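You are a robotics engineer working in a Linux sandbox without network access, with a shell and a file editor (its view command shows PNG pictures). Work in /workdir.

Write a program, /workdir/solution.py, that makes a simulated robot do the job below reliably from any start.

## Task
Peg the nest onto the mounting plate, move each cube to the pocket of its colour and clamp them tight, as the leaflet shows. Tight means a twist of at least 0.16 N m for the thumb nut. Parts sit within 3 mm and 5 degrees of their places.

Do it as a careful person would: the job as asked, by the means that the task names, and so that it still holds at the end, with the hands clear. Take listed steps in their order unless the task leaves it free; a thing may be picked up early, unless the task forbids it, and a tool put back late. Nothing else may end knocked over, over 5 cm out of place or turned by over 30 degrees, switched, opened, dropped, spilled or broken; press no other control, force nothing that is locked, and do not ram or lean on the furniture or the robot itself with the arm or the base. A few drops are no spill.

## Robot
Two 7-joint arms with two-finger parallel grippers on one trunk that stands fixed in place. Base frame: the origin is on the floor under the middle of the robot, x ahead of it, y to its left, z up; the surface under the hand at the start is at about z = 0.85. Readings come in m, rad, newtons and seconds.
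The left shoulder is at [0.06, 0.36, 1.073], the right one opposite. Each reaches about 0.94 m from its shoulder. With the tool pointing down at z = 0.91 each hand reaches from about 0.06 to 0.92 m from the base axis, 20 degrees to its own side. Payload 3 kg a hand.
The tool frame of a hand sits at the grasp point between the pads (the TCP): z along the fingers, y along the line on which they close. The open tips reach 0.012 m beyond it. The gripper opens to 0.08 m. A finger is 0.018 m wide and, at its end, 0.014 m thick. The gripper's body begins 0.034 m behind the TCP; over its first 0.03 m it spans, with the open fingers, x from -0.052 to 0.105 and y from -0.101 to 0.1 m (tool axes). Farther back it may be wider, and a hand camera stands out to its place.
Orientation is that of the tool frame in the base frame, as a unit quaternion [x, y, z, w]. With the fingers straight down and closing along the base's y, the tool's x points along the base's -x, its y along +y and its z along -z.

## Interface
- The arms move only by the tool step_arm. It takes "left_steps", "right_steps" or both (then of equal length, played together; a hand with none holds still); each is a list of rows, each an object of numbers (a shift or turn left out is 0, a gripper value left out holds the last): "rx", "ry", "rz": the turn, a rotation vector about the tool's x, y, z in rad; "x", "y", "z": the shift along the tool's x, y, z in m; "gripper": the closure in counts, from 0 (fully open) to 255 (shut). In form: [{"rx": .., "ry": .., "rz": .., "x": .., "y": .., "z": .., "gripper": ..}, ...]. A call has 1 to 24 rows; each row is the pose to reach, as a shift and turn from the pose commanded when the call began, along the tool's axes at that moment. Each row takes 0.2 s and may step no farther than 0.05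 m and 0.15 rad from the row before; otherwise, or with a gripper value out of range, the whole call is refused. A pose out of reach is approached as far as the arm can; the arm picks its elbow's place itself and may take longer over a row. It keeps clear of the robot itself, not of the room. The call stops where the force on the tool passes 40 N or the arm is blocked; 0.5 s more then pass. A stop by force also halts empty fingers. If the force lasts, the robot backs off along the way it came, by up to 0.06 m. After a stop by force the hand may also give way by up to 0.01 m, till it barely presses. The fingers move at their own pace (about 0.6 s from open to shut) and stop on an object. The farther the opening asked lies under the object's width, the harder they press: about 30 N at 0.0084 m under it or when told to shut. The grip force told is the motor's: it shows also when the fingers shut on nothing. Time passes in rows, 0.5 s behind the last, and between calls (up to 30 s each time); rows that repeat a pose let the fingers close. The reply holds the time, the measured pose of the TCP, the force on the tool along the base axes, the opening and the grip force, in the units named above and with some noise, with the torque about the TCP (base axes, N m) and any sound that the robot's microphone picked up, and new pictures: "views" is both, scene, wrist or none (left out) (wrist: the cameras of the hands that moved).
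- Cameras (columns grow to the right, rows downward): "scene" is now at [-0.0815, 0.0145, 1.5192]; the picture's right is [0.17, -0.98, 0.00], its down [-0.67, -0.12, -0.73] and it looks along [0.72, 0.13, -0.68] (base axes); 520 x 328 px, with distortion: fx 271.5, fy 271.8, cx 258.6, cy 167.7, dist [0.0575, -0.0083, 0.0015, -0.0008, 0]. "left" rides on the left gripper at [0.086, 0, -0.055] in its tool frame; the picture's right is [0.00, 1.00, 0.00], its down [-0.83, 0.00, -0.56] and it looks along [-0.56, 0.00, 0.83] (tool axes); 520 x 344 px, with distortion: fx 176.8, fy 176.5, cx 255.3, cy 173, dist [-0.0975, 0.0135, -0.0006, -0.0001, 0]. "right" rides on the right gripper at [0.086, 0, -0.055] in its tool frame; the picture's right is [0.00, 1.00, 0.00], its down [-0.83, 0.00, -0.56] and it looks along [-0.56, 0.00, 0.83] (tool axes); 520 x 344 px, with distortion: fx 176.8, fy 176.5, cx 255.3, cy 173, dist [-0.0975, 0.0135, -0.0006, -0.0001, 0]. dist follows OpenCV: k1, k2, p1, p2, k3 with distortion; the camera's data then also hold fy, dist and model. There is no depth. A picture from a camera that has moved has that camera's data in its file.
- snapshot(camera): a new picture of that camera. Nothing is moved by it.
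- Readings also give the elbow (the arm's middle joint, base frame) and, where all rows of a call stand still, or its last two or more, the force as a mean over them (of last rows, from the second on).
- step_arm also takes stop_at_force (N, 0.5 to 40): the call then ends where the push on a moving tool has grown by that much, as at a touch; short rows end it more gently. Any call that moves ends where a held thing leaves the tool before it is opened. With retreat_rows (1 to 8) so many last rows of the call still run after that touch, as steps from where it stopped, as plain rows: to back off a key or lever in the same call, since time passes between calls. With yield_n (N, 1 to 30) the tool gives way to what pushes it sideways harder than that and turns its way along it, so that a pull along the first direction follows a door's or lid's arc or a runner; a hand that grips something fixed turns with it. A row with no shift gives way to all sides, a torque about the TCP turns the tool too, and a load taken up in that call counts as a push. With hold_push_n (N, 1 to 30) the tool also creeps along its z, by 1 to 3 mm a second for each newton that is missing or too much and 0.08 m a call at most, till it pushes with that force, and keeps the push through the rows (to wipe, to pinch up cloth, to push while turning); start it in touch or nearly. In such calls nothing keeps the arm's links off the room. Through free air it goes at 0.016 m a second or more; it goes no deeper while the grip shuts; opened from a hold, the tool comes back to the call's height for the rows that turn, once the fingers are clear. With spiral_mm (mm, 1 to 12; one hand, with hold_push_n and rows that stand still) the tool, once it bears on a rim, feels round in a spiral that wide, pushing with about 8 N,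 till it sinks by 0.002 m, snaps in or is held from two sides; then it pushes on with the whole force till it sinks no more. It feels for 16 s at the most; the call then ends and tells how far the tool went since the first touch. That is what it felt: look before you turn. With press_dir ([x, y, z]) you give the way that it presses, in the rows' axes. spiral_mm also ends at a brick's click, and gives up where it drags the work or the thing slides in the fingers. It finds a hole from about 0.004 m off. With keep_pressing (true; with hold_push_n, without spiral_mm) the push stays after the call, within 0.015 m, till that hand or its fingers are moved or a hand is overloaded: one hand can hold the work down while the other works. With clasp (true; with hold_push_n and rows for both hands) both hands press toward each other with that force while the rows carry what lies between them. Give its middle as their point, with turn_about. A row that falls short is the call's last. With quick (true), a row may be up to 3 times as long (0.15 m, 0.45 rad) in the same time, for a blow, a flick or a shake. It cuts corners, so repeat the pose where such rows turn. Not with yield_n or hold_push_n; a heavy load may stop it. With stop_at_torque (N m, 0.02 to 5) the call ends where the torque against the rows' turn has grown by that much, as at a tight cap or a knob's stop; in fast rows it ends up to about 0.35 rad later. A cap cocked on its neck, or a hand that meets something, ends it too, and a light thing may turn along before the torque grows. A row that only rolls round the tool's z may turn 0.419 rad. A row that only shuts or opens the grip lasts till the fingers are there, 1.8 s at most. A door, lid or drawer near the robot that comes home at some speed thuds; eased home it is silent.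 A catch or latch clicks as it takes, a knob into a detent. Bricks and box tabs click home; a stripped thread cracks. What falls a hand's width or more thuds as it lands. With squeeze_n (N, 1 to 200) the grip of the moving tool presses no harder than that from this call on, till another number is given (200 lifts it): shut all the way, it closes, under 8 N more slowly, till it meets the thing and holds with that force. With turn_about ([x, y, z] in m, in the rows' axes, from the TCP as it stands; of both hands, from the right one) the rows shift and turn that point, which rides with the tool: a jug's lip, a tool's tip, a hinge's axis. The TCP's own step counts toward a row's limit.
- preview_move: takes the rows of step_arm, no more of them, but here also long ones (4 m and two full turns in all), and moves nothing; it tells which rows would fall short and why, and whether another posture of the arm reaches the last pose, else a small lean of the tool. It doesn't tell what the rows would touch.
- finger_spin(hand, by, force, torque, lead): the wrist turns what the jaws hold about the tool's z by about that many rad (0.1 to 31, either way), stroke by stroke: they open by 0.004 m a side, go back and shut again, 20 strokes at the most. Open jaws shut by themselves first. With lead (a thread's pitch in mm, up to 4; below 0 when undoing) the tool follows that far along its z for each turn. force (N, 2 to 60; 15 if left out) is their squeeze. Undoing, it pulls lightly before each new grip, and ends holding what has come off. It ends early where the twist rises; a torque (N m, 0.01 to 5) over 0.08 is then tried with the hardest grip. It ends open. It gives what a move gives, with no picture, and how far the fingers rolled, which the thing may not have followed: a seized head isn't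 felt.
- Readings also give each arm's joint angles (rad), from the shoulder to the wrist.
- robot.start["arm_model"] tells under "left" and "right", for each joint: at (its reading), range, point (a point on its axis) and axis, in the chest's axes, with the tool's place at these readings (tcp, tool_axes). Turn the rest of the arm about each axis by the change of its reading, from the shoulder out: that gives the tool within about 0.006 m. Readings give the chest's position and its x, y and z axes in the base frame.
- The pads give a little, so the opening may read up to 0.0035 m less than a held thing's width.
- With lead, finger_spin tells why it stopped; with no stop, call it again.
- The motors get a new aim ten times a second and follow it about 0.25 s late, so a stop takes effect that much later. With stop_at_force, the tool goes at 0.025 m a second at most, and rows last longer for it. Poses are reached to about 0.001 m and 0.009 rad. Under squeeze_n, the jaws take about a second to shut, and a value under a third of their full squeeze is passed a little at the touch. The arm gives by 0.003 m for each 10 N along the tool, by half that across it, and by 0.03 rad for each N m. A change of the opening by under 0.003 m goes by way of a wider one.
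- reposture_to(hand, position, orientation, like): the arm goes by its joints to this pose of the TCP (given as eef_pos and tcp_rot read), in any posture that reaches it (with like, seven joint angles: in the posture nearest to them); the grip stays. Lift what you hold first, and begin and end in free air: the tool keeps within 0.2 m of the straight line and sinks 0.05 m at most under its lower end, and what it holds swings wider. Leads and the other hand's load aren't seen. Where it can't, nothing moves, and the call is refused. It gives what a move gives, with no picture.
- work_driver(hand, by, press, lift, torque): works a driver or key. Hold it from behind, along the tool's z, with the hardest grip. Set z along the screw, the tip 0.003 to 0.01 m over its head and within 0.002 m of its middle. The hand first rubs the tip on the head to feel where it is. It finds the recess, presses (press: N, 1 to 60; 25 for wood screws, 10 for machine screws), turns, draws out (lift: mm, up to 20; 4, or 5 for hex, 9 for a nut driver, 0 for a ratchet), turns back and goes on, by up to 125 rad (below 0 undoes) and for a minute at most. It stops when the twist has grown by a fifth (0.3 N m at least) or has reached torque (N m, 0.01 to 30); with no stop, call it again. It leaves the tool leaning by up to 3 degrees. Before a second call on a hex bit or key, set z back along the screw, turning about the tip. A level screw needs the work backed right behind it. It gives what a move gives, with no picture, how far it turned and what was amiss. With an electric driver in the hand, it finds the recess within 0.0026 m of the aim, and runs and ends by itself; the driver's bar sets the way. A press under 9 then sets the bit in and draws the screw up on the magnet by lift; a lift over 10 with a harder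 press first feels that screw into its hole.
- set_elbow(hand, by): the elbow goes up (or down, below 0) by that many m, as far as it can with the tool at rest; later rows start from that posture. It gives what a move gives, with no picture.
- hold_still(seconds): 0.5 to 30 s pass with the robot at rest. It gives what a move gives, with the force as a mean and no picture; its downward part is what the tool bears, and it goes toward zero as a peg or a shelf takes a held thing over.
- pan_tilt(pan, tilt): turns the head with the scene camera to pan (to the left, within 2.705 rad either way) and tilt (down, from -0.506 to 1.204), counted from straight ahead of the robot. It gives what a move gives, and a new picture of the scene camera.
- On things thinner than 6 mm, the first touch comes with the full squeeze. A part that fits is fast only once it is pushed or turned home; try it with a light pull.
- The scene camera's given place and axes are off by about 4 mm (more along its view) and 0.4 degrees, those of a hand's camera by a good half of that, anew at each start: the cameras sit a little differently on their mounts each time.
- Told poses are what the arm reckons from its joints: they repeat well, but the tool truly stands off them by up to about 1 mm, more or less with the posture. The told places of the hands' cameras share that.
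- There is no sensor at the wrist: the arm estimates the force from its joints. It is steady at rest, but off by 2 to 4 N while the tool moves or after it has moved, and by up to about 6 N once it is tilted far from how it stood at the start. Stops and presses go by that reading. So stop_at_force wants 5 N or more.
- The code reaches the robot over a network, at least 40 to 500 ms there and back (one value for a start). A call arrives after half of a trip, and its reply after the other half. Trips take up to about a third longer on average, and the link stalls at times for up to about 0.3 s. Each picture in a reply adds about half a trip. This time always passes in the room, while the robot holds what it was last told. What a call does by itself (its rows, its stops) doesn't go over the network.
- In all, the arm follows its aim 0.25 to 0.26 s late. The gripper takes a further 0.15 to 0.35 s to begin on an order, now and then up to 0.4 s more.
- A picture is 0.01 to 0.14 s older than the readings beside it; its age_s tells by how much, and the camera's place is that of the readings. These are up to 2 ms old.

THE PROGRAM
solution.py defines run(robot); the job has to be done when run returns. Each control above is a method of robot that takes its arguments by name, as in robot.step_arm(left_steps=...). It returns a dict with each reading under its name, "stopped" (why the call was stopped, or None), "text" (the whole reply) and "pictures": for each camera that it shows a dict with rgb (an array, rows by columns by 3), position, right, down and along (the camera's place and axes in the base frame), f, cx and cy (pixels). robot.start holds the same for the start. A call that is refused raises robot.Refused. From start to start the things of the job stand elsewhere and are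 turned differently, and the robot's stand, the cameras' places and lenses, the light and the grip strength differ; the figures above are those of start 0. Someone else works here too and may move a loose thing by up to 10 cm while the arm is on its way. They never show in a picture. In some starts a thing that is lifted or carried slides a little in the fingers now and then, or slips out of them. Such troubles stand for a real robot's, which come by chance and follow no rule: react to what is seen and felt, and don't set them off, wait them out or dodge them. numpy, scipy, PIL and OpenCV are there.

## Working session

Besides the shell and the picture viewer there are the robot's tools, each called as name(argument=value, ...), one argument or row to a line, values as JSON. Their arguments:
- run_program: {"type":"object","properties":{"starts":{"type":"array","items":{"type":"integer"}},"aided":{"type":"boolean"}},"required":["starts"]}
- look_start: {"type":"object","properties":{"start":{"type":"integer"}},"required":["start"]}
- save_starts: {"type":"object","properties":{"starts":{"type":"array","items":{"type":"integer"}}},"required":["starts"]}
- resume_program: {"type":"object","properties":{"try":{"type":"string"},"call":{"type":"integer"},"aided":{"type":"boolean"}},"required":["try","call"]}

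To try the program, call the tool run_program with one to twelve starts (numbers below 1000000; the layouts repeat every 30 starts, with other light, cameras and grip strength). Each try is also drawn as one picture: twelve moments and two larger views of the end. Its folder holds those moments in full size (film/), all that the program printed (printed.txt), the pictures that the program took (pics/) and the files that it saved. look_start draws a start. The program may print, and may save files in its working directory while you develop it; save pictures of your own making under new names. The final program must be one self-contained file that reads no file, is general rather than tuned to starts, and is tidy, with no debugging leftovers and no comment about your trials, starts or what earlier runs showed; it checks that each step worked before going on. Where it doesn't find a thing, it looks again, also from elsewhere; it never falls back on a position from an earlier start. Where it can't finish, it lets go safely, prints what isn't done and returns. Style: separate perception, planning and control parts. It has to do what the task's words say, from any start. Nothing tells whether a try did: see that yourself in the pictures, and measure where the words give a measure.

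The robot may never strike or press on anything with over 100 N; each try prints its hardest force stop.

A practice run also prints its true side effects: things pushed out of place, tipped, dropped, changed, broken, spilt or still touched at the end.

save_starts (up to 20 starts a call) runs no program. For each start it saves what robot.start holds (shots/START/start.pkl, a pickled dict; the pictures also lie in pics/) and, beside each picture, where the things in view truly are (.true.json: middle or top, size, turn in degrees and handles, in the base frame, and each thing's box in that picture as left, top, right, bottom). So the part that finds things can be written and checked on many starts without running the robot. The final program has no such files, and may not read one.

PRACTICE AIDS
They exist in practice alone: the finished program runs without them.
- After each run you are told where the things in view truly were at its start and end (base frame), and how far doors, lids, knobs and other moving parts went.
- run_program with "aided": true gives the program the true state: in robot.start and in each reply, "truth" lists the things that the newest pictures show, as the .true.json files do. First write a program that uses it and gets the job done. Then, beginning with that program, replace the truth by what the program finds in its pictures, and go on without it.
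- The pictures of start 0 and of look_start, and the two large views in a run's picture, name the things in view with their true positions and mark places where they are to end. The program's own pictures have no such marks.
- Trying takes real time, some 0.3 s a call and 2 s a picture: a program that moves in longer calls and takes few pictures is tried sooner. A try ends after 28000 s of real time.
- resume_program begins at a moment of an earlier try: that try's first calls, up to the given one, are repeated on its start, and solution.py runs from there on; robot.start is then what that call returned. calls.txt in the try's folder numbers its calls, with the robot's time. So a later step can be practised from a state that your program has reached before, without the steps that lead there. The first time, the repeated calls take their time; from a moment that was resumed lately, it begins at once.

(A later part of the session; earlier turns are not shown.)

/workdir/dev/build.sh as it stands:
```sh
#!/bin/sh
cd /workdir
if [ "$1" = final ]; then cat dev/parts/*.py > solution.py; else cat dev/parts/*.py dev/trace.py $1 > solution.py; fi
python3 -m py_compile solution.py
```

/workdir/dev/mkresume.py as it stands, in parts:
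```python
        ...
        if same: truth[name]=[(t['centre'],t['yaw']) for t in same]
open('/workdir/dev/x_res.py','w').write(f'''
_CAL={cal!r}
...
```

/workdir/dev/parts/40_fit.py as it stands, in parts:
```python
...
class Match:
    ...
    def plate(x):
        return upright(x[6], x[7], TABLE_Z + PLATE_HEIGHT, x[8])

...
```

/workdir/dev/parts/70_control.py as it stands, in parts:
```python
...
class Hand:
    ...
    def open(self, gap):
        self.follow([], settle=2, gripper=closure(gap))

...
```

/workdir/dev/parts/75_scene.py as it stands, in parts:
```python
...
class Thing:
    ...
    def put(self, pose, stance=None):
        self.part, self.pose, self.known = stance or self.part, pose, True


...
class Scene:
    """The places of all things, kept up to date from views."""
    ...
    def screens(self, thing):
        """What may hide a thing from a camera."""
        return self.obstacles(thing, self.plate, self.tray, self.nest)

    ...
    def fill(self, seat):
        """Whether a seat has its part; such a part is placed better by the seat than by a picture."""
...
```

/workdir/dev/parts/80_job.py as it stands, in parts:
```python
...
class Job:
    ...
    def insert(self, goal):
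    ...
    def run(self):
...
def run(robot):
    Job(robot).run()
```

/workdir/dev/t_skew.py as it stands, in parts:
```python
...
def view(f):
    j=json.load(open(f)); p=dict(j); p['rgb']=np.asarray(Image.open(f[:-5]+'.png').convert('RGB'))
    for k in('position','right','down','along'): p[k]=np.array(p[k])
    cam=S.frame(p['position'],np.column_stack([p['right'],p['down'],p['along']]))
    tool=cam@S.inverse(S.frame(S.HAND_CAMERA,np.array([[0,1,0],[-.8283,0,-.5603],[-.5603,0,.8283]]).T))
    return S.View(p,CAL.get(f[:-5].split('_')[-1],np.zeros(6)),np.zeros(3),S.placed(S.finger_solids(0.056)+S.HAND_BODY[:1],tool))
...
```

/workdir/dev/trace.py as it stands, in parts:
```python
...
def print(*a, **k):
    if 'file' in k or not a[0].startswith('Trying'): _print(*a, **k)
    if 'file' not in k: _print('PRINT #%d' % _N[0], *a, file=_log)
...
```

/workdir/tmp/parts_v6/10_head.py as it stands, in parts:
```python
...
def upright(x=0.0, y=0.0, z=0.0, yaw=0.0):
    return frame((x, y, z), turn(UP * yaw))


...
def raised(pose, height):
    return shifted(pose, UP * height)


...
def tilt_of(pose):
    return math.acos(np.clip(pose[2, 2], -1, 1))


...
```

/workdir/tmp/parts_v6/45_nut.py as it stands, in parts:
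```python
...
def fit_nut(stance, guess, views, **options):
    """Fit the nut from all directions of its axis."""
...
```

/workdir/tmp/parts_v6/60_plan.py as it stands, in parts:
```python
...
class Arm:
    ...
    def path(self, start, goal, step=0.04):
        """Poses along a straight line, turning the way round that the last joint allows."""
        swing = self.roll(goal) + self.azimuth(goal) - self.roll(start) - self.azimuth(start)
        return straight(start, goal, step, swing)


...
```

```bash
cd /workdir; sh dev/build.sh final; rm -rf tmp/parts_v7; cp -r dev/parts tmp/parts_v7; diff tmp/final_v6.py solution.py; awk 'length>120' solution.py; python3 -m pyflakes solution.py 2>&1 | head; grep -n "open(\|pickle\|truth" solution.py | grep -v "\.open(\|def open" 
```

```text
349a350
> COCKED = (0.003, 0.002, 0.004, 0.1, 0.1, 0.015)
522a524,536
> def fit_in_hand(part, guess, view, tool):
>     """The pose of a part between the pads; None if it does not lie there as it should.
> 
>     Flat faces lie square to the pads, but the round nut may be cocked toward one of them.
>     """
>     def fitted(freedom):
>         return fit_from(SLIDES, part, guess, [view], freedom, GOOD_FIT, reach=6.0, axes=tool[:3, :3], lit=False)
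> 
>     match = fitted(IN_HAND)
>     cocked = part is NUT and match.quality < 0.6 and abs(fitted(COCKED).pose[:3, 2] @ tool[:3, 1]) > 0.15
>     return None if cocked or match.quality < CONFIRMED else match.pose
> 
> 
1188a1203,1206
>     def withdraw(self, gap):
>         self.open(gap)
>         self.glide_to(raised(self.aim, VIEW_CENTRE))
> 
1207a1226,1228
>     def roll(self, by):
>         self.glide(self.aim @ upright(yaw=yaw) for yaw in np.linspace(0, by, math.ceil(abs(by) / 0.14) + 1))
> 
1211,1212c1232
<         roll = self.arm.sign * (self.reply[self.side + "_joint angles"][-1] - middle) - beyond
<         self.glide(self.aim @ upright(yaw=yaw) for yaw in np.linspace(0, roll, math.ceil(abs(roll) / 0.14) + 1))
---
>         self.roll(self.arm.sign * (self.reply[self.side + "_joint angles"][-1] - middle) - beyond)
1215c1235
<     def _roll(self, step):
---
>     def _twist_after(self, step):
1224c1244
<         idle = np.mean([self._roll(0.03) for _ in range(6)])
---
>         idle = np.mean([self._twist_after(0.03) for _ in range(6)])
1228c1248
<             twists.append(self._roll(0.06) - idle)
---
>             twists.append(self._twist_after(0.06) - idle)
1396a1417,1421
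>     def skew(self, seat, views):
>         """By how much a seated part has turned within the play of its seat."""
>         match = fit(seat.part, seat.pose, views, SEATED_POSE, 7.0, others=self.screens(seat.thing), lit=False)
>         return abs(yaw_of(inverse(seat.pose) @ match.pose))
> 
1416c1441
< MOST_MOVES, MOST_SETBACKS, MOST_KNOCKS = 60, 12, 3
---
> MOST_MOVES, MOST_SETBACKS, MOST_KNOCKS, MOST_SQUARINGS = 60, 12, 3, 3
1417a1443,1444
> FAIR_SKEW, MOST_SKEW = math.radians(3), math.radians(5)
> SPIN_HEIGHT = 0.021     # of the TCP over the clamp's hub, which the finger tips must not reach as a spin sinks them
1451c1478,1479
<         self.knocks = 0
---
>         self.knocks = self.squarings = 0
>         self.skew = 0.0     # of the clamp on the post
1536c1564
<         """Look at a thing from the side and then from over its grasp, and measure it."""
---
>         """Look at a thing from the side and then from over its grasp, and measure it; gives the views."""
1549a1578
>         return views
1555,1557c1584,1585
<         match = fit_from(SLIDES, load.thing.part, load.pose, [view], IN_HAND, GOOD_FIT, reach=6.0,
<                          axes=hand.pose[:3, :3], lit=False)
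<         if match.quality < CONFIRMED:
---
>         pose = fit_in_hand(load.thing.part, load.pose, view, hand.pose)
>         if pose is None:
1559c1587
<         load.held = inverse(hand.pose) @ match.pose
---
>         load.held = inverse(hand.pose) @ pose
1570a1599,1606
>     def access(self, thing):
>         """The best grasp on the clamp or the nut as they sit on the post."""
>         obstacles = self.scene.obstacles(thing, self.scene.nut)
>         options = [grasp for arm in ARMS for grasp in grasps(arm, thing.part, levelled(thing.pose), obstacles)]
>         if not options:
>             raise Trouble("there is no way to get at the %s" % thing.part.name)
>         return min(options, key=lambda grasp: grasp.cost)
> 
1626a1663,1671
>     def pinch(self, thing, roll=0.0):
>         """Shut the fingers on a thing on the post, roll them by an angle and let go again."""
>         grasp = self.access(thing)
>         hand = self.hands[grasp.arm]
>         self.reach_for(thing, grasp)
>         hand.shut()
>         hand.roll(roll)
>         hand.withdraw(grasp.opening)
> 
1630,1631c1675
<         load.hand.open(gap)
<         load.hand.glide_to(raised(load.hand.aim, VIEW_CENTRE))
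---
>         load.hand.withdraw(gap)
1768,1777c1812,1816
<     def tighten(self):
<         """Spin the nut down and try its twist; whether it is tight on the clamp."""
<         scene, nut, seat = self.scene, self.scene.nut, self.scene.seats[-1]
<         options = [grasp for arm in ARMS for grasp in grasps(arm, NUT, levelled(nut.pose), scene.obstacles(nut))]
<         if not options:
<             raise Trouble("there is no way to get at the thumb nut")
<         grasp = min(options, key=lambda grasp: grasp.cost)
<         hand = self.hands[grasp.arm]
<         self.approach(nut, grasp)
<         if not scene.fill(seat):
---
>     def inspect(self, grasp):
>         """Measure the nut on the stud and the clamp under it; whether the clamp is to be set square."""
>         scene, (clamp_seat, nut_seat) = self.scene, self.scene.seats[-2:]
>         views = self.approach(scene.nut, grasp)
>         if not scene.fill(nut_seat):
1778a1818,1831
>         self.skew = scene.skew(clamp_seat, views)
>         return self.skew > FAIR_SKEW and self.squarings < MOST_SQUARINGS
> 
>     def square_clamp(self):
>         """Shut the fingers on the clamp's hub, which turns it back; a tight nut is eased off first."""
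>         self.squarings += 1
>         if self.tight:
>             self.tight = False
>             self.pinch(self.scene.nut, -1.5)
>         self.pinch(self.scene.clamp)
> 
>     def spin_down(self, grasp):
>         """Screw the nut down onto the clamp; the twist that it then bears."""
>         hand, nut, home = self.hands[grasp.arm], self.scene.nut, self.scene.clamp.pose[2, 3] + HUB_HEIGHT
1781c1834,1838
<         any(hand.spin() for _ in range(4))
---
>         for _ in range(4):
>             if hand.aim[2, 3] < home + SPIN_HEIGHT:
>                 hand.tip_to(raised(hand.aim, home + SPIN_HEIGHT - hand.aim[2, 3]))
>             if hand.spin():
>                 break
1785,1787c1842
<         hand.open(grasp.opening)
<         hand.glide_to(raised(hand.aim, VIEW_CENTRE))
<         home = scene.clamp.pose[2, 3] + HUB_HEIGHT
---
>         hand.withdraw(grasp.opening)
1789,1791c1844,1856
<         self.approach(nut, grasp)
<         play = nut.pose[2, 3] - home
<         print("The thumb nut bears a twist of %.2f N m and stands %.1f mm over the clamp." % (twist, 1000 * play))
---
>         return twist
> 
>     def tighten(self):
>         """Make the nut tight on a square clamp, and check both; whether that is done."""
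>         scene, grasp = self.scene, self.access(self.scene.nut)
>         if self.inspect(grasp):
>             self.square_clamp()
>             return False
>         twist = self.spin_down(grasp)
>         askew = self.inspect(grasp)
>         play = scene.nut.pose[2, 3] - scene.clamp.pose[2, 3] - HUB_HEIGHT
>         print("The thumb nut bears a twist of %.2f N m and stands %.1f mm over the clamp, which is %.1f degrees askew."
>               % (twist, 1000 * play, math.degrees(self.skew)))
1793c1858
<         return self.tight
---
>         return self.tight and not askew
1816a1882
>         undone += [] if self.skew < MOST_SKEW else ["the cross clamp sits askew"]
python3.13: No module named pyflakes
```

run_program(
  starts=[226,227,228,229,230,231,232,234,237,241,214,215],
)

```text
start 226: the program ran to its end; ended at 612 s after 212 calls; force stops 0; side effects: none; picture: runs/045_start226/film.png
truly, at the start (base frame, m): cube nest middle [0.66, 0.173, 0.905], turned -90.0 degrees; blue cube middle [0.959, -0.326, 0.875], turned 26.0 degrees; white cube middle [0.726, -0.378, 0.875], turned -63.0 degrees; red cube middle [0.682, -0.474, 0.875], turned 57.0 degrees; blue cube middle [0.531, -0.187, 0.875], turned 39.0 degrees; cross clamp middle [0.675, 0.315, 0.864], turned -48.0 degrees; thumb nut middle [0.561, 0.435, 0.858], turned -66.0 degrees; nest kit tray middle [0.66, 0.26, 0.857], turned -90.0 degrees
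truly, at the end (base frame, m): cube nest middle [0.615, -0.052, 0.907], turned -90.0 degrees; blue cube middle [0.58, -0.016, 0.896], turned 90.0 degrees; white cube middle [0.58, -0.086, 0.896], turned -1.0 degrees; red cube middle [0.65, -0.086, 0.896], turned 89.0 degrees; blue cube middle [0.65, -0.017, 0.896], turned 90.0 degrees; cross clamp middle [0.615, -0.051, 0.931], turned -45.0 degrees; thumb nut middle [0.615, -0.052, 0.949], turned -116.0 degrees; nest kit tray middle [0.66, 0.26, 0.857], turned -90.0 degrees
truly, parts that move: feeder power switch turns from -12 (shut) to 12 (open) degrees: -12 at the start, -12 to -12 on the way, -12 at the end; hopper lid turns from 0 (shut) to 110 (open) degrees: -0 at the start, -0 to -0 on the way, -0 at the end; emergency stop button slides from 0 (shut) to 5 (open) mm: 0 at the start, 0 to 0 on the way, 0 at the end
The thumb nut bears a twist of 0.49 N m and stands 0.5 mm over the clamp, which is 0.6 degrees askew.
The fixture is built and clamped tight.

start 227: the program ran to its end; ended at 703 s after 224 calls; force stops 0; side effects: none; picture: runs/045_start227/film.png
truly, at the start (base frame, m): cube nest middle [0.61, 0.052, 0.906], turned 93.0 degrees; blue cube middle [0.889, -0.313, 0.875], turned 156.0 degrees; white cube middle [0.881, -0.427, 0.875], turned -32.0 degrees; red cube middle [0.709, -0.269, 0.875], turned 143.0 degrees; blue cube middle [0.764, -0.421, 0.875], turned 124.0 degrees; cross clamp middle [0.688, 0.311, 0.864], turned 106.0 degrees; thumb nut middle [0.559, 0.194, 0.858], turned 87.0 degrees; nest kit tray middle [0.71, 0.21, 0.857], turned -90.0 degrees
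truly, at the end (base frame, m): cube nest middle [0.665, -0.102, 0.907], turned -90.0 degrees; blue cube middle [0.63, -0.065, 0.896], turned 179.0 degrees; white cube middle [0.63, -0.136, 0.896], turned -1.0 degrees; red cube middle [0.699, -0.137, 0.896], turned 179.0 degrees; blue cube middle [0.7, -0.067, 0.896], turned 179.0 degrees; cross clamp middle [0.665, -0.101, 0.931], turned 134.0 degrees; thumb nut middle [0.665, -0.102, 0.949], turned 84.0 degrees
truly, parts that move: feeder power switch turns from -12 (shut) to 12 (open) degrees: -12 at the start, -12 to -12 on the way, -12 at the end
The thumb nut bears a twist of 0.41 N m and stands 1.5 mm over the clamp, which is 0.8 degrees askew.
The fixture is built and clamped tight.

start 228: the program ran to its end; ended at 596 s after 191 calls; force stops 0; side effects: none; picture: runs/045_start228/film.png
truly, at the start (base frame, m): cube nest middle [0.599, 0.174, 0.906], turned -140.0 degrees; blue cube middle [0.746, -0.389, 0.875], turned -24.0 degrees; white cube middle [0.6, -0.386, 0.875], turned -125.0 degrees; red cube middle [0.521, -0.314, 0.875], turned 88.0 degrees; blue cube middle [0.724, -0.145, 0.875], turned -107.0 degrees; cross clamp middle [0.675, 0.365, 0.864], turned -48.0 degrees; thumb nut middle [0.527, 0.35, 0.858], turned -1.0 degrees; nest kit tray middle [0.66, 0.31, 0.857], turned -90.0 degrees; feeder power switch middle [0.97, 0.359, 0.964], turned to -12.0 degrees (shut -12.0, open 12.0); cube fixture leaflet middle [0.92, 0.09, 0.983], turned -90.0 degrees; feeder cord middle [0.955, 0.48, 0.864]; hopper lid middle [1.053, 0.379, 0.998], turned to -0.0 degrees (shut 0.0, open 110.0)
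truly, at the end (base frame, m): cube nest middle [0.615, -0.001, 0.907], turned -90.0 degrees; blue cube middle [0.58, 0.035, 0.896], turned 0.0 degrees; white cube middle [0.58, -0.035, 0.896], turned -90.0 degrees; red cube middle [0.649, -0.037, 0.896], turned 89.0 degrees; blue cube middle [0.651, 0.034, 0.896], turned -91.0 degrees; cross clamp middle [0.615, -0.001, 0.931], turned -46.0 degrees; thumb nut middle [0.615, -0.001, 0.949], turned -47.0 degrees; nest kit tray middle [0.66, 0.31, 0.857], turned -90.0 degrees
truly, parts that move: feeder power switch turns from -12 (shut) to 12 (open) degrees: -12 at the start, -12 to -12 on the way, -12 at the end; hopper lid turns from 0 (shut) to 110 (open) degrees: -0 at the start, -0 to -0 on the way, -0 at the end
The thumb nut bears a twist of 0.52 N m and stands 0.2 mm over the clamp, which is 1.1 degrees askew.
The fixture is built and clamped tight.

start 229: the program ran to its end; ended at 647 s after 223 calls; force stops 0; side effects: none; picture: runs/045_start229/film.png
truly, at the start (base frame, m): cube nest middle [0.806, 0.117, 0.906], turned -118.0 degrees; blue cube middle [0.906, -0.312, 0.875], turned -27.0 degrees; white cube middle [0.742, -0.184, 0.875], turned -82.0 degrees; red cube middle [0.985, -0.394, 0.875], turned 22.0 degrees; blue cube middle [0.598, -0.447, 0.875], turned 72.0 degrees; cross clamp middle [0.775, 0.315, 0.864], turned -48.0 degrees; thumb nut middle [0.674, 0.52, 0.857], turned 94.0 degrees; nest kit tray middle [0.76, 0.26, 0.857], turned -90.0 degrees
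truly, at the end (base frame, m): cube nest middle [0.715, -0.052, 0.907], turned -90.0 degrees; blue cube middle [0.68, -0.016, 0.896], turned 0.0 degrees; white cube middle [0.679, -0.086, 0.896], turned -90.0 degrees; red cube middle [0.75, -0.087, 0.896], turned 0.0 degrees; blue cube middle [0.75, -0.016, 0.896], turned 90.0 degrees; cross clamp middle [0.715, -0.051, 0.931], turned -46.0 degrees; thumb nut middle [0.715, -0.052, 0.949], turned 43.0 degrees
The thumb nut bears a twist of 0.48 N m and stands 0.2 mm over the clamp, which is 0.5 degrees askew.
The fixture is built and clamped tight.

start 230: the program ran to its end; ended at 723 s after 224 calls; force stops 0; side effects: none; picture: runs/045_start230/film.png
truly, at the start (base frame, m): cube nest middle [0.611, 0.209, 0.906], turned 102.0 degrees; blue cube middle [0.983, -0.315, 0.875], turned -89.0 degrees; white cube middle [0.815, -0.283, 0.875], turned -12.0 degrees; red cube middle [0.647, -0.283, 0.875], turned -75.0 degrees; blue cube middle [0.542, -0.316, 0.875], turned -97.0 degrees; cross clamp middle [0.675, 0.415, 0.864], turned -48.0 degrees; thumb nut middle [0.456, 0.389, 0.858], turned 128.0 degrees; nest kit tray middle [0.66, 0.36, 0.857], turned -90.0 degrees; cube fixture leaflet middle [0.92, 0.14, 0.983], turned -90.0 degrees
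truly, at the end (base frame, m): cube nest middle [0.615, 0.049, 0.907], turned -90.0 degrees; blue cube middle [0.58, 0.085, 0.896], turned -91.0 degrees; white cube middle [0.58, 0.015, 0.896], turned -1.0 degrees; red cube middle [0.65, 0.013, 0.896], turned -1.0 degrees; blue cube middle [0.65, 0.084, 0.896], turned -91.0 degrees; cross clamp middle [0.615, 0.049, 0.931], turned -46.0 degrees; thumb nut middle [0.615, 0.049, 0.949], turned 97.0 degrees; nest kit tray middle [0.66, 0.36, 0.857], turned -90.0 degrees
truly, parts that move: feeder power switch turns from -12 (shut) to 12 (open) degrees: -12 at the start, -12 to -12 on the way, -12 at the end; emergency stop button slides from 0 (shut) to 5 (open) mm: 0 at the start, 0 to 0 on the way, 0 at the end
Trying again: the left hand did not arrive (stopped in row 19 (left hand): the held thing left the tool; the commanded pose is now the measured one)
The thumb nut bears a twist of 0.42 N m and stands 0.1 mm over the clamp, which is 1.1 degrees askew.
The fixture is built and clamped tight.

start 231: the program ran to its end; ended at 552 s after 192 calls; force stops 0; side effects: none; picture: runs/045_start231/film.png
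truly, at the start (base frame, m): cube nest middle [0.59, 0.161, 0.906], turned 10.0 degrees; blue cube middle [0.783, -0.214, 0.875], turned 94.0 degrees; white cube middle [0.658, -0.349, 0.875], turned -35.0 degrees; red cube middle [0.638, -0.461, 0.875], turned 118.0 degrees; blue cube middle [0.838, -0.289, 0.875], turned 67.0 degrees; cross clamp middle [0.675, 0.365, 0.864], turned -48.0 degrees; thumb nut middle [0.641, 0.523, 0.858], turned 65.0 degrees; nest kit tray middle [0.66, 0.31, 0.857], turned -90.0 degrees
truly, at the end (base frame, m): cube nest middle [0.615, -0.001, 0.907], turned -90.0 degrees; blue cube middle [0.65, 0.034, 0.896], turned 90.0 degrees; white cube middle [0.579, -0.036, 0.896], turned 0.0 degrees; red cube middle [0.65, -0.036, 0.896], turned 179.0 degrees; blue cube middle [0.579, 0.034, 0.896], turned 90.0 degrees; cross clamp middle [0.615, -0.001, 0.931], turned -46.0 degrees; thumb nut middle [0.615, -0.001, 0.949], turned 66.0 degrees; nest kit tray middle [0.66, 0.31, 0.857], turned -90.0 degrees
truly, parts that move: feeder power switch turns from -12 (shut) to 12 (open) degrees: -12 at the start, -12 to -12 on the way, -12 at the end
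The thumb nut bears a twist of 0.46 N m and stands 0.1 mm over the clamp, which is 0.6 degrees askew.
The fixture is built and clamped tight.

start 232: the program ran to its end; ended at 705 s after 254 calls; force stops 0; side effects: none; picture: runs/045_start232/film.png
truly, at the start (base frame, m): cube nest middle [0.71, 0.123, 0.905], turned -90.0 degrees; blue cube middle [0.886, -0.387, 0.875], turned 118.0 degrees; white cube middle [0.771, -0.496, 0.875], turned 85.0 degrees; red cube middle [0.593, -0.452, 0.875], turned -64.0 degrees; blue cube middle [0.881, -0.295, 0.875], turned 72.0 degrees; cross clamp middle [0.731, 0.296, 0.864], turned -31.0 degrees; thumb nut middle [0.676, 0.02, 0.857], turned -17.0 degrees; nest kit tray middle [0.71, 0.21, 0.857], turned -90.0 degrees
truly, at the end (base frame, m): cube nest middle [0.665, -0.101, 0.907], turned -90.0 degrees; blue cube middle [0.7, -0.066, 0.896], turned 180.0 degrees; white cube middle [0.629, -0.135, 0.896], turned 180.0 degrees; red cube middle [0.699, -0.136, 0.896], turned 0.0 degrees; blue cube middle [0.63, -0.066, 0.896], turned 90.0 degrees; cross clamp middle [0.664, -0.101, 0.931], turned -45.0 degrees; thumb nut middle [0.665, -0.101, 0.949], turned -30.0 degrees
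truly, parts that move: feeder power switch turns from -12 (shut) to 12 (open) degrees: -12 at the start, -12 to -12 on the way, -12 at the end; hopper lid turns from 0 (shut) to 110 (open) degrees: -0 at the start, -0 to -0 on the way, -0 at the end
Trying again: the thumb nut does not lie in the fingers as it should
Trying again: the thumb nut does not lie in the fingers as it should
Trying again: the fingers did not close on the thumb nut as they should
Trying again: the thumb nut is not where it was
The thumb nut bears a twist of 0.54 N m and stands -0.7 mm over the clamp, which is 0.1 degrees askew.
The fixture is built and clamped tight.

start 234: the program ran to its end; ended at 661 s after 209 calls; force stops 0; side effects: none; picture: runs/045_start234/film.png
truly, at the start (base frame, m): cube nest middle [0.798, 0.213, 0.906], turned 12.0 degrees; blue cube middle [0.865, -0.335, 0.875], turned 176.0 degrees; white cube middle [0.816, -0.179, 0.875], turned -125.0 degrees; red cube middle [0.643, -0.172, 0.875], turned 56.0 degrees; blue cube middle [0.781, -0.334, 0.875], turned -26.0 degrees; cross clamp middle [0.759, 0.393, 0.864], turned -159.0 degrees; thumb nut middle [0.524, 0.357, 0.857], turned 128.0 degrees; nest kit tray middle [0.76, 0.31, 0.857], turned -90.0 degrees
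truly, at the end (base frame, m): cube nest middle [0.715, -0.001, 0.907], turned -90.0 degrees; blue cube middle [0.68, 0.034, 0.896], turned -180.0 degrees; white cube middle [0.68, -0.036, 0.896], turned -90.0 degrees; red cube middle [0.75, -0.037, 0.896], turned 90.0 degrees; blue cube middle [0.75, 0.033, 0.896], turned 90.0 degrees; cross clamp middle [0.714, -0.001, 0.931], turned -136.0 degrees; thumb nut middle [0.715, -0.001, 0.949], turned 62.0 degrees
truly, parts that move: feeder power switch turns from -12 (shut) to 12 (open) degrees: -12 at the start, -12 to -12 on the way, -12 at the end
The thumb nut bears a twist of 0.28 N m and stands -0.9 mm over the clamp, which is 1.0 degrees askew.
The fixture is built and clamped tight.

start 237: the program ran to its end; ended at 783 s after 272 calls; force stops 0; side effects: none; picture: runs/045_start237/film.png
truly, at the start (base frame, m): cube nest middle [0.508, 0.068, 0.905], turned -140.0 degrees; blue cube middle [0.848, -0.473, 0.875], turned 26.0 degrees; white cube middle [0.934, -0.275, 0.875], turned 32.0 degrees; red cube middle [0.484, -0.244, 0.875], turned -122.0 degrees; blue cube middle [0.593, -0.269, 0.875], turned 13.0 degrees; cross clamp middle [0.675, 0.315, 0.864], turned -48.0 degrees; thumb nut middle [0.524, 0.333, 0.857], turned 105.0 degrees; nest kit tray middle [0.66, 0.26, 0.857], turned -90.0 degrees; cube fixture leaflet middle [0.92, 0.04, 0.983], turned -90.0 degrees
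truly, at the end (base frame, m): cube nest middle [0.615, -0.051, 0.907], turned -90.0 degrees; blue cube middle [0.579, -0.016, 0.896], turned 90.0 degrees; white cube middle [0.579, -0.085, 0.896], turned 90.0 degrees; red cube middle [0.649, -0.086, 0.896], turned -90.0 degrees; blue cube middle [0.649, -0.016, 0.896], turned 90.0 degrees; cross clamp middle [0.614, -0.051, 0.931], turned -45.0 degrees; thumb nut middle [0.615, -0.051, 0.949], turned -7.0 degrees; nest kit tray middle [0.66, 0.26, 0.857], turned -90.0 degrees
truly, parts that move: feeder power switch turns from -12 (shut) to 12 (open) degrees: -12 at the start, -12 to -12 on the way, -12 at the end; emergency stop button slides from 0 (shut) to 5 (open) mm: 0 at the start, 0 to 0 on the way, 0 at the end
Trying again: the left hand did not arrive (stopped in row 9 (left hand): the held thing left the tool; the commanded pose is now the measured one)
The thumb nut bears a twist of 0.42 N m and stands -1.1 mm over the clamp, which is 1.8 degrees askew.
The fixture is built and clamped tight.

start 241: the program ran to its end; ended at 587 s after 211 calls; force stops 0; side effects: none; picture: runs/045_start241/film.png
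truly, at the start (base frame, m): cube nest middle [0.65, 0.217, 0.906], turned -162.0 degrees; blue cube middle [0.725, -0.27, 0.875], turned -178.0 degrees; white cube middle [0.84, -0.263, 0.875], turned -107.0 degrees; red cube middle [0.681, -0.135, 0.875], turned -66.0 degrees; blue cube middle [0.885, -0.375, 0.875], turned -40.0 degrees; cross clamp middle [0.675, 0.415, 0.864], turned -48.0 degrees; thumb nut middle [0.534, 0.542, 0.858], turned 147.0 degrees; nest kit tray middle [0.66, 0.361, 0.857], turned -90.0 degrees
truly, at the end (base frame, m): cube nest middle [0.615, 0.049, 0.907], turned -90.0 degrees; blue cube middle [0.65, 0.083, 0.896], turned 179.0 degrees; white cube middle [0.579, 0.014, 0.896], turned -91.0 degrees; red cube middle [0.649, 0.014, 0.896], turned 0.0 degrees; blue cube middle [0.58, 0.084, 0.896], turned 0.0 degrees; cross clamp middle [0.615, 0.048, 0.931], turned -45.0 degrees; thumb nut middle [0.615, 0.049, 0.949], turned 93.0 degrees; nest kit tray middle [0.66, 0.361, 0.857], turned -90.0 degrees
truly, parts that move: feeder power switch turns from -12 (shut) to 12 (open) degrees: -12 at the start, -12 to -12 on the way, -12 at the end
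The thumb nut bears a twist of 0.64 N m and stands -0.5 mm over the clamp, which is 1.1 degrees askew.
The fixture is built and clamped tight.

start 214: the program ran to its end; ended at 651 s after 241 calls; force stops 0; side effects: none; picture: runs/045_start214/film.png
truly, at the start (base frame, m): cube nest middle [0.621, 0.237, 0.906], turned 7.0 degrees; blue cube middle [0.73, -0.288, 0.875], turned 16.0 degrees; white cube middle [0.817, -0.197, 0.875], turned -59.0 degrees; red cube middle [0.535, -0.277, 0.875], turned 7.0 degrees; blue cube middle [0.814, -0.38, 0.875], turned -63.0 degrees; cross clamp middle [0.675, 0.415, 0.864], turned -48.0 degrees; thumb nut middle [0.804, 0.386, 0.858], turned 73.0 degrees; nest kit tray middle [0.66, 0.359, 0.857], turned -90.0 degrees; cube fixture leaflet middle [0.92, 0.14, 0.983], turned -90.0 degrees; feeder power switch middle [0.971, 0.408, 0.964], turned to -12.0 degrees (shut -12.0, open 12.0)
truly, at the end (base frame, m): cube nest middle [0.615, 0.048, 0.907], turned -90.0 degrees; blue cube middle [0.58, 0.084, 0.896], turned 90.0 degrees; white cube middle [0.579, 0.014, 0.896], turned -1.0 degrees; red cube middle [0.649, 0.014, 0.896], turned 0.0 degrees; blue cube middle [0.65, 0.083, 0.896], turned 0.0 degrees; cross clamp middle [0.615, 0.049, 0.931], turned -46.0 degrees; thumb nut middle [0.615, 0.048, 0.949], turned 5.0 degrees; nest kit tray middle [0.66, 0.359, 0.857], turned -90.0 degrees
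truly, parts that move: feeder power switch turns from -12 (shut) to 12 (open) degrees: -12 at the start, -12 to -12 on the way, -12 at the end
Trying again: the thumb nut is not on the stud
The thumb nut bears a twist of 0.59 N m and stands 0.3 mm over the clamp, which is 0.8 degrees askew.
The fixture is built and clamped tight.

start 215: the program ran to its end; ended at 616 s after 205 calls; force stops 0; side effects: none; picture: runs/045_start215/film.png
truly, at the start (base frame, m): cube nest middle [0.66, 0.273, 0.905], turned -90.0 degrees; blue cube middle [0.851, -0.351, 0.875], turned 56.0 degrees; white cube middle [0.908, -0.192, 0.875], turned -83.0 degrees; red cube middle [0.778, -0.141, 0.875], turned 107.0 degrees; blue cube middle [0.579, -0.11, 0.875], turned -50.0 degrees; cross clamp middle [0.675, 0.415, 0.864], turned -48.0 degrees; thumb nut middle [0.643, 0.174, 0.858], turned -177.0 degrees; nest kit tray middle [0.66, 0.36, 0.857], turned -90.0 degrees
truly, at the end (base frame, m): cube nest middle [0.615, 0.049, 0.907], turned -90.0 degrees; blue cube middle [0.58, 0.085, 0.896], turned 90.0 degrees; white cube middle [0.579, 0.015, 0.896], turned -90.0 degrees; red cube middle [0.65, 0.014, 0.896], turned 180.0 degrees; blue cube middle [0.65, 0.083, 0.896], turned 0.0 degrees; cross clamp middle [0.615, 0.049, 0.931], turned -46.0 degrees; thumb nut middle [0.615, 0.049, 0.949], turned -155.0 degrees; nest kit tray middle [0.66, 0.36, 0.857], turned -90.0 degrees
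truly, parts that move: feeder power switch turns from -12 (shut) to 12 (open) degrees: -12 at the start, -12 to -12 on the way, -12 at the end
The thumb nut bears a twist of 0.44 N m and stands 0.5 mm over the clamp, which is 0.7 degrees askew.
The fixture is built and clamped tight.
```

```bash
cd /workdir; python3 - <<'E'
from PIL import Image, ImageDraw
import glob,os
def sheet(run,sel,out):
    fs=sorted(glob.glob(f'runs/{run}/pics/*.png'),key=lambda f:int(os.path.basename(f).split('_')[0]))[sel]
    o=Image.new('RGB',(1600,320*((len(fs)+4)//5)))
    for i,f in enumerate(fs):
        im=Image.open(f).crop((110,44,410,344)).resize((320,320),Image.LANCZOS); ImageDraw.Draw(im).text((4,4),run[-3:]+':'+os.path.basename(f)[:-4],fill=(255,255,0)); o.paste(im,((i%5)*320,(i//5)*320))
    o.save(out)
sheet('045_start214',slice(-20,None),'tmp/s214.png')
sheet('045_start232',slice(-20,None),'tmp/s232.png')
E
for s in 230 237; do cut -c1-60 runs/045_start$s/calls.txt | grep -c snapshot; done
```

```text
53
60
```

View /workdir/tmp/s214.png

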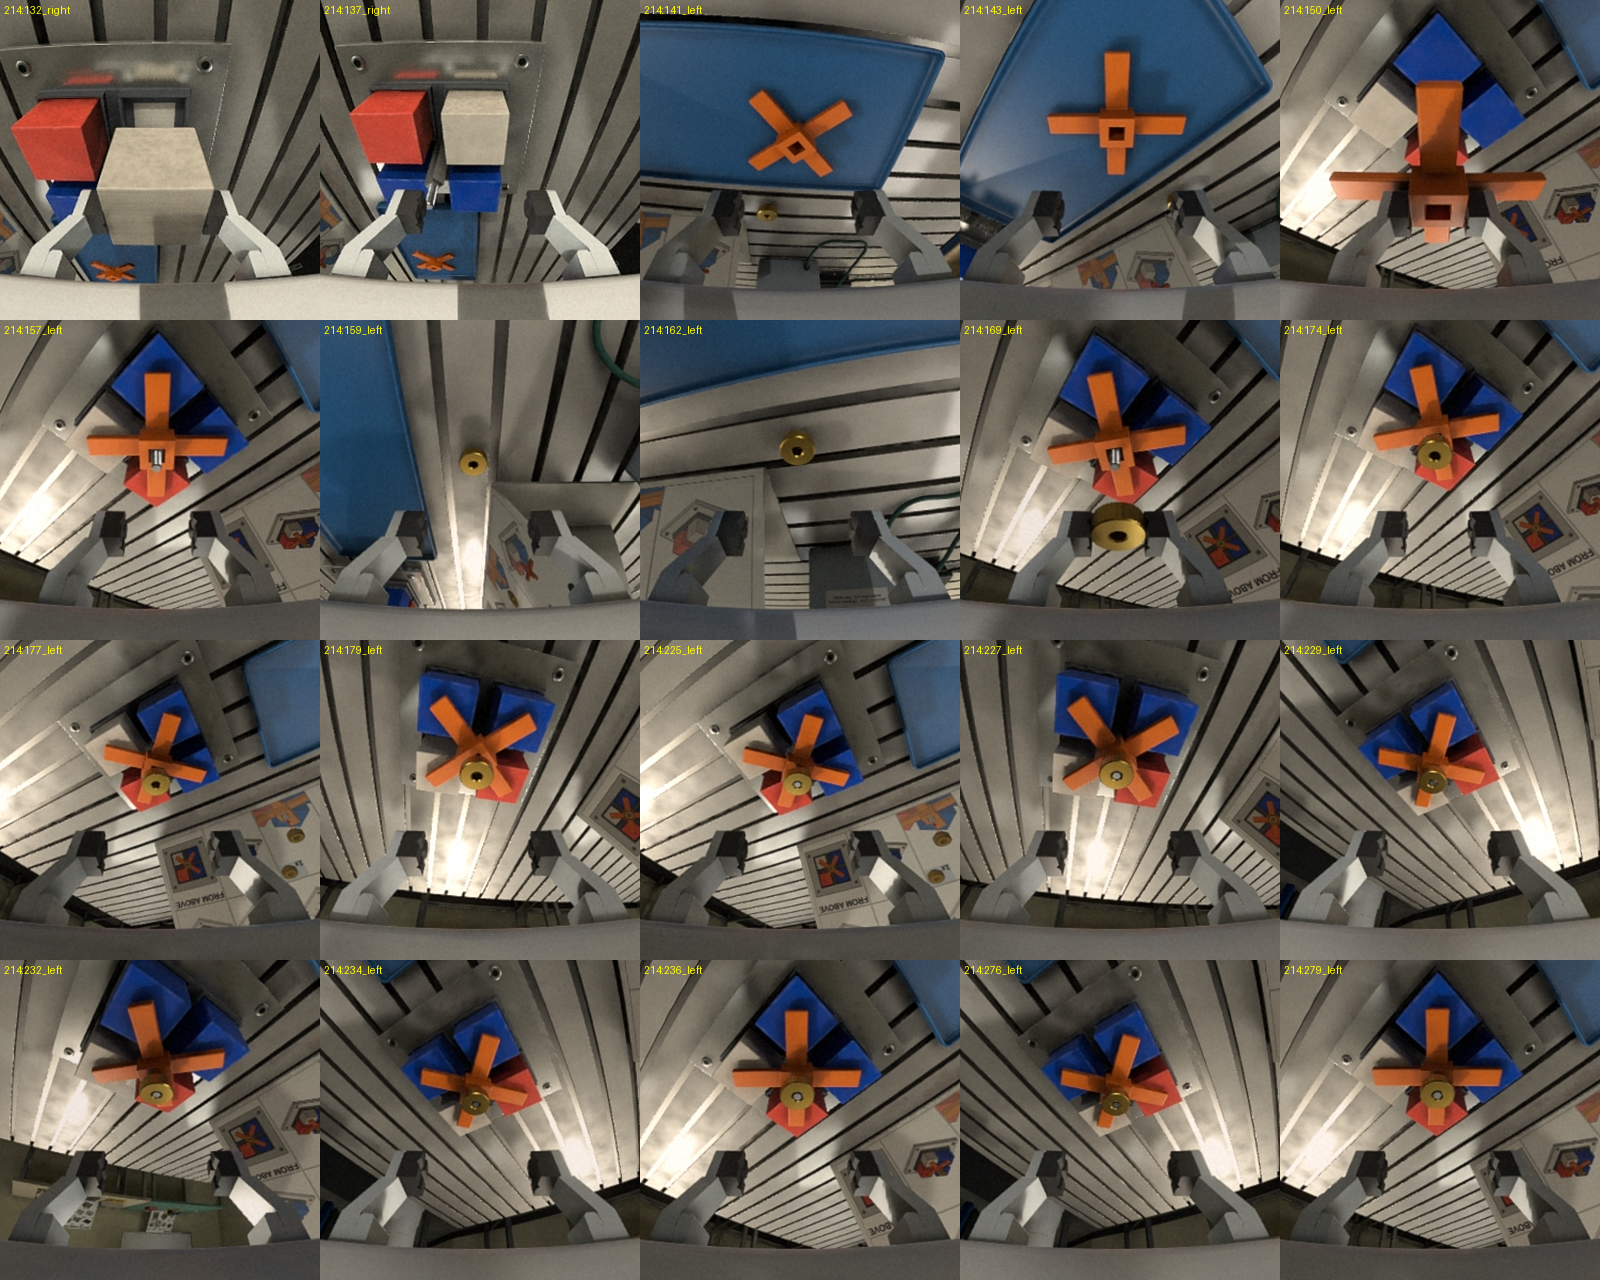

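View /workdir/tmp/s232.png

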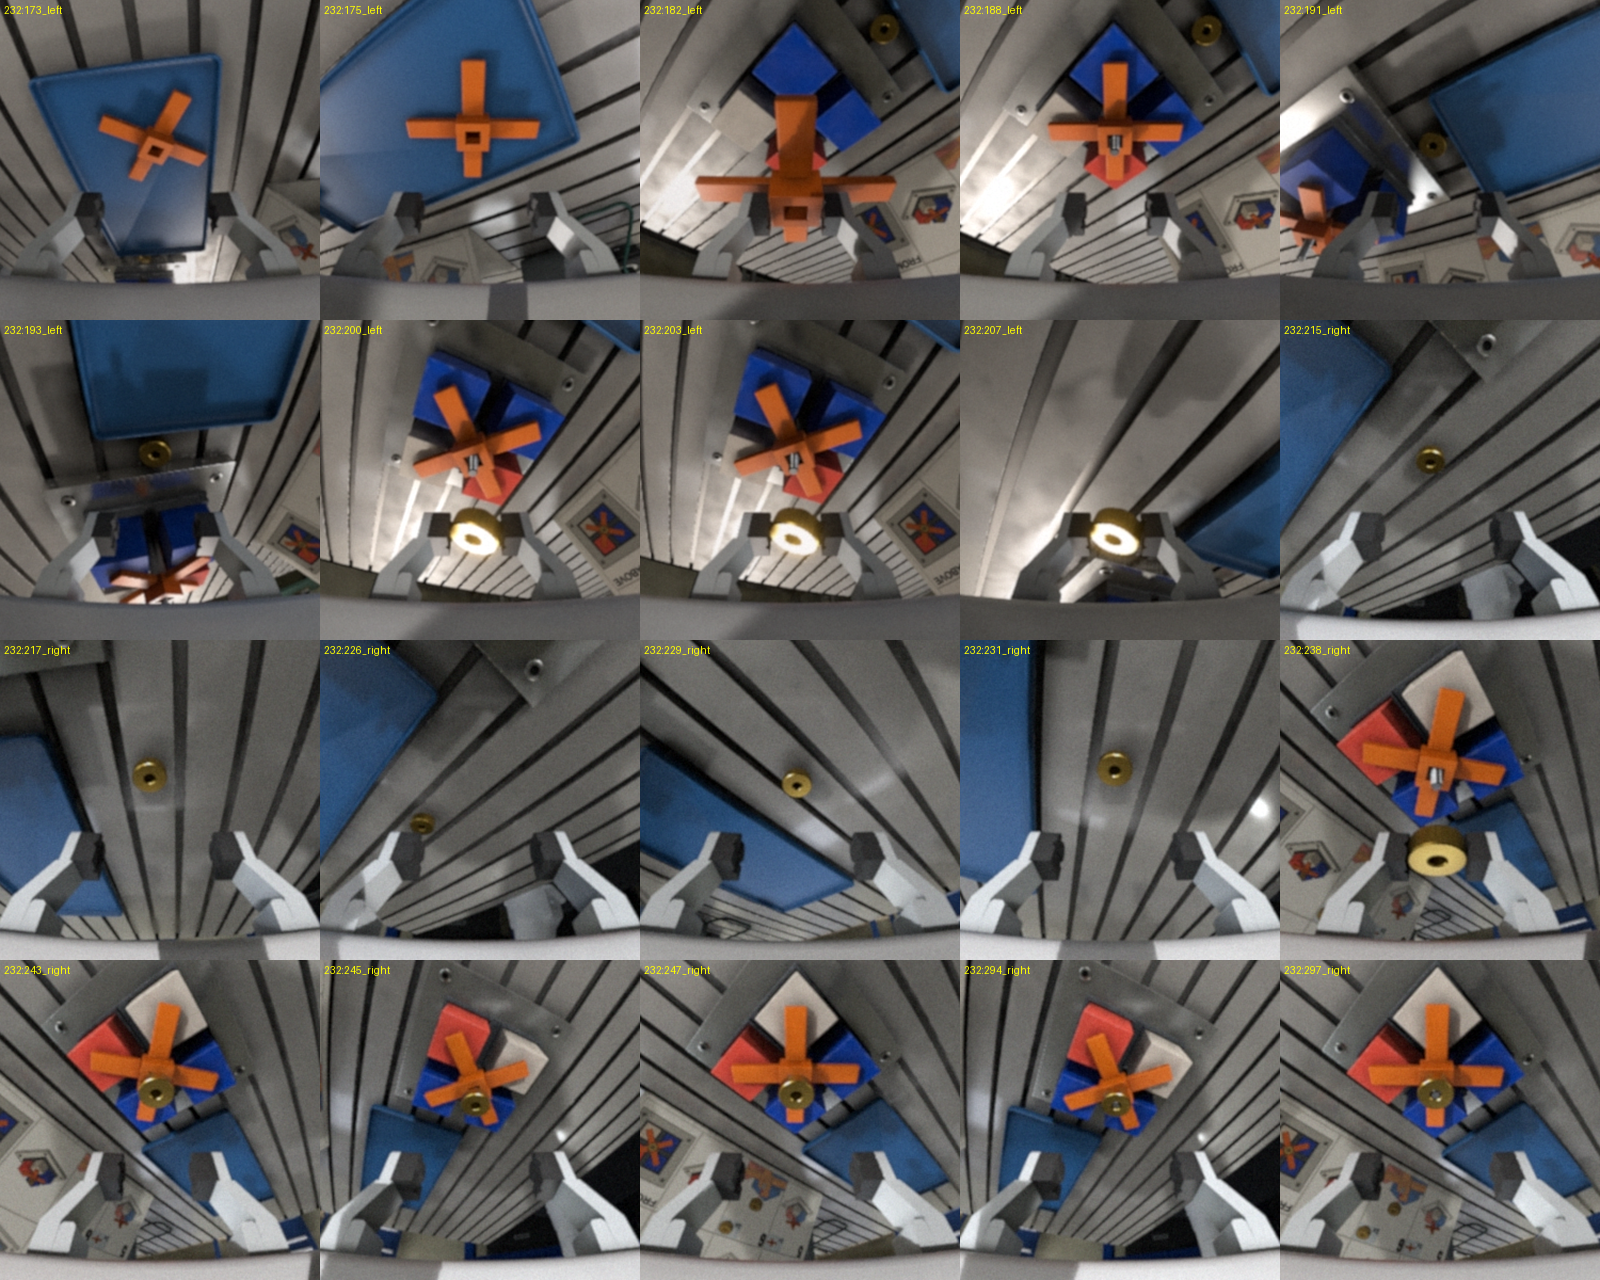

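```bash
cd /workdir; for d in runs/028_* runs/03[0-8]_* runs/04[2-4]_*; do [ -f $d/log.txt ] && grep -B4 "bears a twist" $d/log.txt | grep "fit thumb nut.*\(nutfit\|any multi\)" | sed "s|^|${d#runs/} |" | cut -c1-170; done | awk '{print $1,$4,$7,$9,$(NF-8),$(NF-7),$(NF-6),$(NF-5),$(NF-4)}' | column -t | head -60; python3 - <<'E'
import sys; sys.path.insert(0,'/workdir/dev'); sys.argv=sys.argv[:1]
exec(open('/workdir/dev/t_skew.py').read())
vs=[view('runs/045_start214/pics/%d_left.json'%n) for n in (225,227)]
sc=S.Scene(); sc.plate.put(S.upright(0.615,0.0485,0.865))
for seat in sc.seats:
    t=next(t for t in sc.loose if t.part is seat.part); t.put(seat.pose); sc.fill(seat)
sc.nut.put(S.raised(sc.nut.pose,-0.009)); g=sc.nut.pose
m=S.fit_nut(S.NUT,g,vs,others=sc.screens(sc.nut)); print(m.part is S.NUT,((m.pose-g)[:3,3]*1000).round(1),math.degrees(S.tilt_of(m.pose)),m.quality)
E
```

```text
True [2.  0.8 0.9] 7.017233812091412 0.5846844640311775bash: column: command not found
```

```bash
cd /workdir; for d in runs/028_* runs/03[0-8]_* runs/04[2-4]_*; do [ -f $d/log.txt ] && grep -B4 "bears a twist" $d/log.txt | grep "fit thumb nut.*\(nutfit\|any multi\)" | sed "s|^|${d#runs/} |; s/  */ /g; s/fit thumb//; s/ d \[[^]]*\]//; s/dyaw.*//" ; done
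```

```text
028_start102  nut (0.6150 -0.0507 0.9403 y-67.4 t6.6) q 0.66/0.97 n230 any multi v2 err [ 0.1 -0.6 -0.8] 
028_start105  nut (0.6656 0.0977 0.9407 y-44.8 t3.2) q 0.80/0.99 n229 any multi v2 err [ 0.5 -0.8 -0.3] 
028_start105  nut (0.6660 0.0981 0.9412 y-44.8 t3.4) q 0.79/0.99 n231 any multi v2 err [ 0.6 -0.7 0.2] 
028_start105  nut (0.6657 0.0974 0.9407 y-44.8 t3.7) q 0.76/0.99 n229 any multi v2 err [ 0.7 -1.1 -0.3] 
028_start106  nut (0.6156 -0.0509 0.9417 y-21.8 t5.7) q 0.74/0.97 n224 any multi v2 err [-0.1 0.6 0.7] 
028_start107  nut (0.6648 -0.1004 0.9409 y0.2 t5.7) q 0.67/0.99 n230 any multi v2 err [ 0. 0.8 -0.1] 
028_start110  nut (0.6139 0.0478 0.9407 y0.3 t4.1) q 0.76/1.00 n229 any multi v2 err [-0.6 -0.8 -0.3] 
028_start110  nut (0.6141 0.0480 0.9409 y0.3 t4.0) q 0.69/0.99 n229 any multi v2 err [-0.5 -0.6 -0.1] 
028_start112  nut (0.6650 -0.0994 0.9408 y67.9 t5.5) q 0.75/0.97 n227 any multi v2 err [-0.1 1.9 -0.3] 
028_start114  nut (0.7138 -0.0012 0.9409 y-44.9 t4.7) q 0.61/0.99 n230 any multi v2 err [-0.6 0.2 -0.1] 
028_start116  nut (0.6659 0.0978 0.9414 y-0.3 t2.5) q 0.70/0.99 n237 any multi v2 err [ 0.7 -1. 0.4] 
028_start117  nut (0.6155 -0.0535 0.9413 y-67.3 t5.4) q 0.79/0.94 n229 any multi v2 err [ 0.3 -0.8 0.2] 
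028_start93  nut (0.6643 -0.0513 0.9405 y-67.4 t5.0) q 0.73/0.94 n229 any multi v2 err [-0.4 0.1 -0.5] 
028_start95  nut (0.6158 0.0499 0.9422 y45.1 t2.7) q 0.71/0.98 n233 any multi v2 err [0.7 1.5 1.2] 
030_start120  nut (0.6655 0.0486 0.9409 y67.4 t3.7) q 0.75/1.00 n231 any multi v2 err [ 0.8 1. -0.2] 
030_start122  nut (0.6649 0.0985 0.9408 y67.3 t3.6) q 0.60/1.00 n232 any multi v2 err [-0.6 0.5 -0.2] 
030_start128  nut (0.6146 -0.0520 0.9410 y67.7 t3.7) q 0.81/0.97 n230 any multi v2 err [-0.5 -0.5 -0. ] 
030_start131  nut (0.6635 -0.1003 0.9407 y-68.1 t4.8) q 0.69/0.98 n229 any multi v2 err [-1.1 0.1 -0.3] 
030_start138  nut (0.6157 -0.0027 0.9419 y-67.3 t5.3) q 0.80/0.94 n231 any multi v2 err [ 0.3 -0. 0.8] 
030_start141  nut (0.6157 -0.0010 0.9412 y22.5 t4.9) q 0.72/0.98 n232 any multi v2 err [0. 1.3 0.2] 
030_start145  nut (0.6645 -0.0022 0.9405 y67.9 t3.3) q 0.72/0.97 n230 any multi v2 err [-0.5 -0.6 -0.5] 
032_start120  nut (0.6653 0.0484 0.9410 y67.6 t3.8) q 0.67/1.00 n231 any nutfit v2 err [ 0.4 0.9 -0. ] 
032_start131  nut (0.6644 -0.1014 0.9410 y45.2 t5.0) q 0.76/1.00 n233 any nutfit v2 err [-1. 0.1 -0.1] 
032_start138  nut (0.6147 -0.0019 0.9407 y22.8 t5.0) q 0.60/1.00 n230 any nutfit v2 err [ 0.4 0.4 -0.3] 
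032_start145  nut (0.6658 -0.0033 0.9409 y67.3 t7.4) q 0.76/0.95 n228 any nutfit v2 err [-0.1 -0.7 -0.2] 
032_start149  nut (0.6657 -0.0012 0.9411 y67.1 t4.1) q 0.69/1.00 n232 any nutfit v2 err [ 0.1 -0.4 0.1] 
032_start152  nut (0.6645 0.0982 0.9416 y67.3 t3.6) q 0.75/1.00 n229 any nutfit v2 err [-0.1 -0.6 0.6] 
032_start157  nut (0.6152 -0.1520 0.9411 y22.3 t5.2) q 0.80/1.00 n235 any nutfit v2 err [-0.2 0.6 0. ] 
033_start166  nut (0.6157 -0.0514 0.9417 y67.9 t6.6) q 0.72/0.97 n227 any nutfit v2 err [-0.1 1. 0.6] 
033_start177  nut (0.6152 -0.0501 0.9408 y66.8 t4.8) q 0.71/1.00 n228 any nutfit v2 err [-0.1 1.3 -0.2] 
033_start183  nut (0.6638 -0.0512 0.9414 y67.4 t5.6) q 0.72/0.99 n230 any nutfit v2 err [-0.7 0.2 0.4] 
036_start129  nut (0.6152 -0.0020 0.9410 y-22.0 t4.1) q 0.70/1.00 n234 any nutfit v2 err [ 0.2 0.6 -0.1] 
036_start133  nut (0.6149 0.0493 0.9412 y22.3 t3.7) q 0.65/1.00 n231 any nutfit v2 err [0.4 0.5 0.1] 
036_start154  nut (0.6153 0.0490 0.9416 y67.2 t4.3) q 0.73/1.00 n232 any nutfit v2 err [-0.2 0.2 0.6] 
036_start172  nut (0.6649 -0.1040 0.9407 y-67.4 t6.4) q 0.85/1.00 n232 any nutfit v2 err [-0.4 -1.2 -0.4] 
036_start188  nut (0.6154 -0.0513 0.9407 y67.3 t5.3) q 0.71/1.00 n234 any nutfit v2 err [ 0.4 -0.1 -0.4] 
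038_start172  nut (0.6657 -0.1038 0.9423 y-68.2 t5.9) q 0.80/1.00 n232 any nutfit v2 err [ 0.2 -1.1 1.3] 
042_start211  nut (0.6136 0.0476 0.9405 y0.0 t3.7) q 0.69/1.00 n232 any nutfit v2 err [-1.1 -0. -0.5] 
043_start145  nut (0.6647 -0.0008 0.9407 y-80.0 t5.7) q 0.79/1.00 n228 any nutfit v2 err [-0.1 0.4 -0.3] 
044_start112  nut (0.6649 -0.0995 0.9408 y22.6 t5.5) q 0.76/1.00 n229 any nutfit v2 err [-0.1 1.8 -0.2] 
044_start202  nut (0.6652 -0.1008 0.9411 y-0.1 t6.9) q 0.76/1.00 n234 any nutfit v2 err [-0.4 1.9 0. ] 
```

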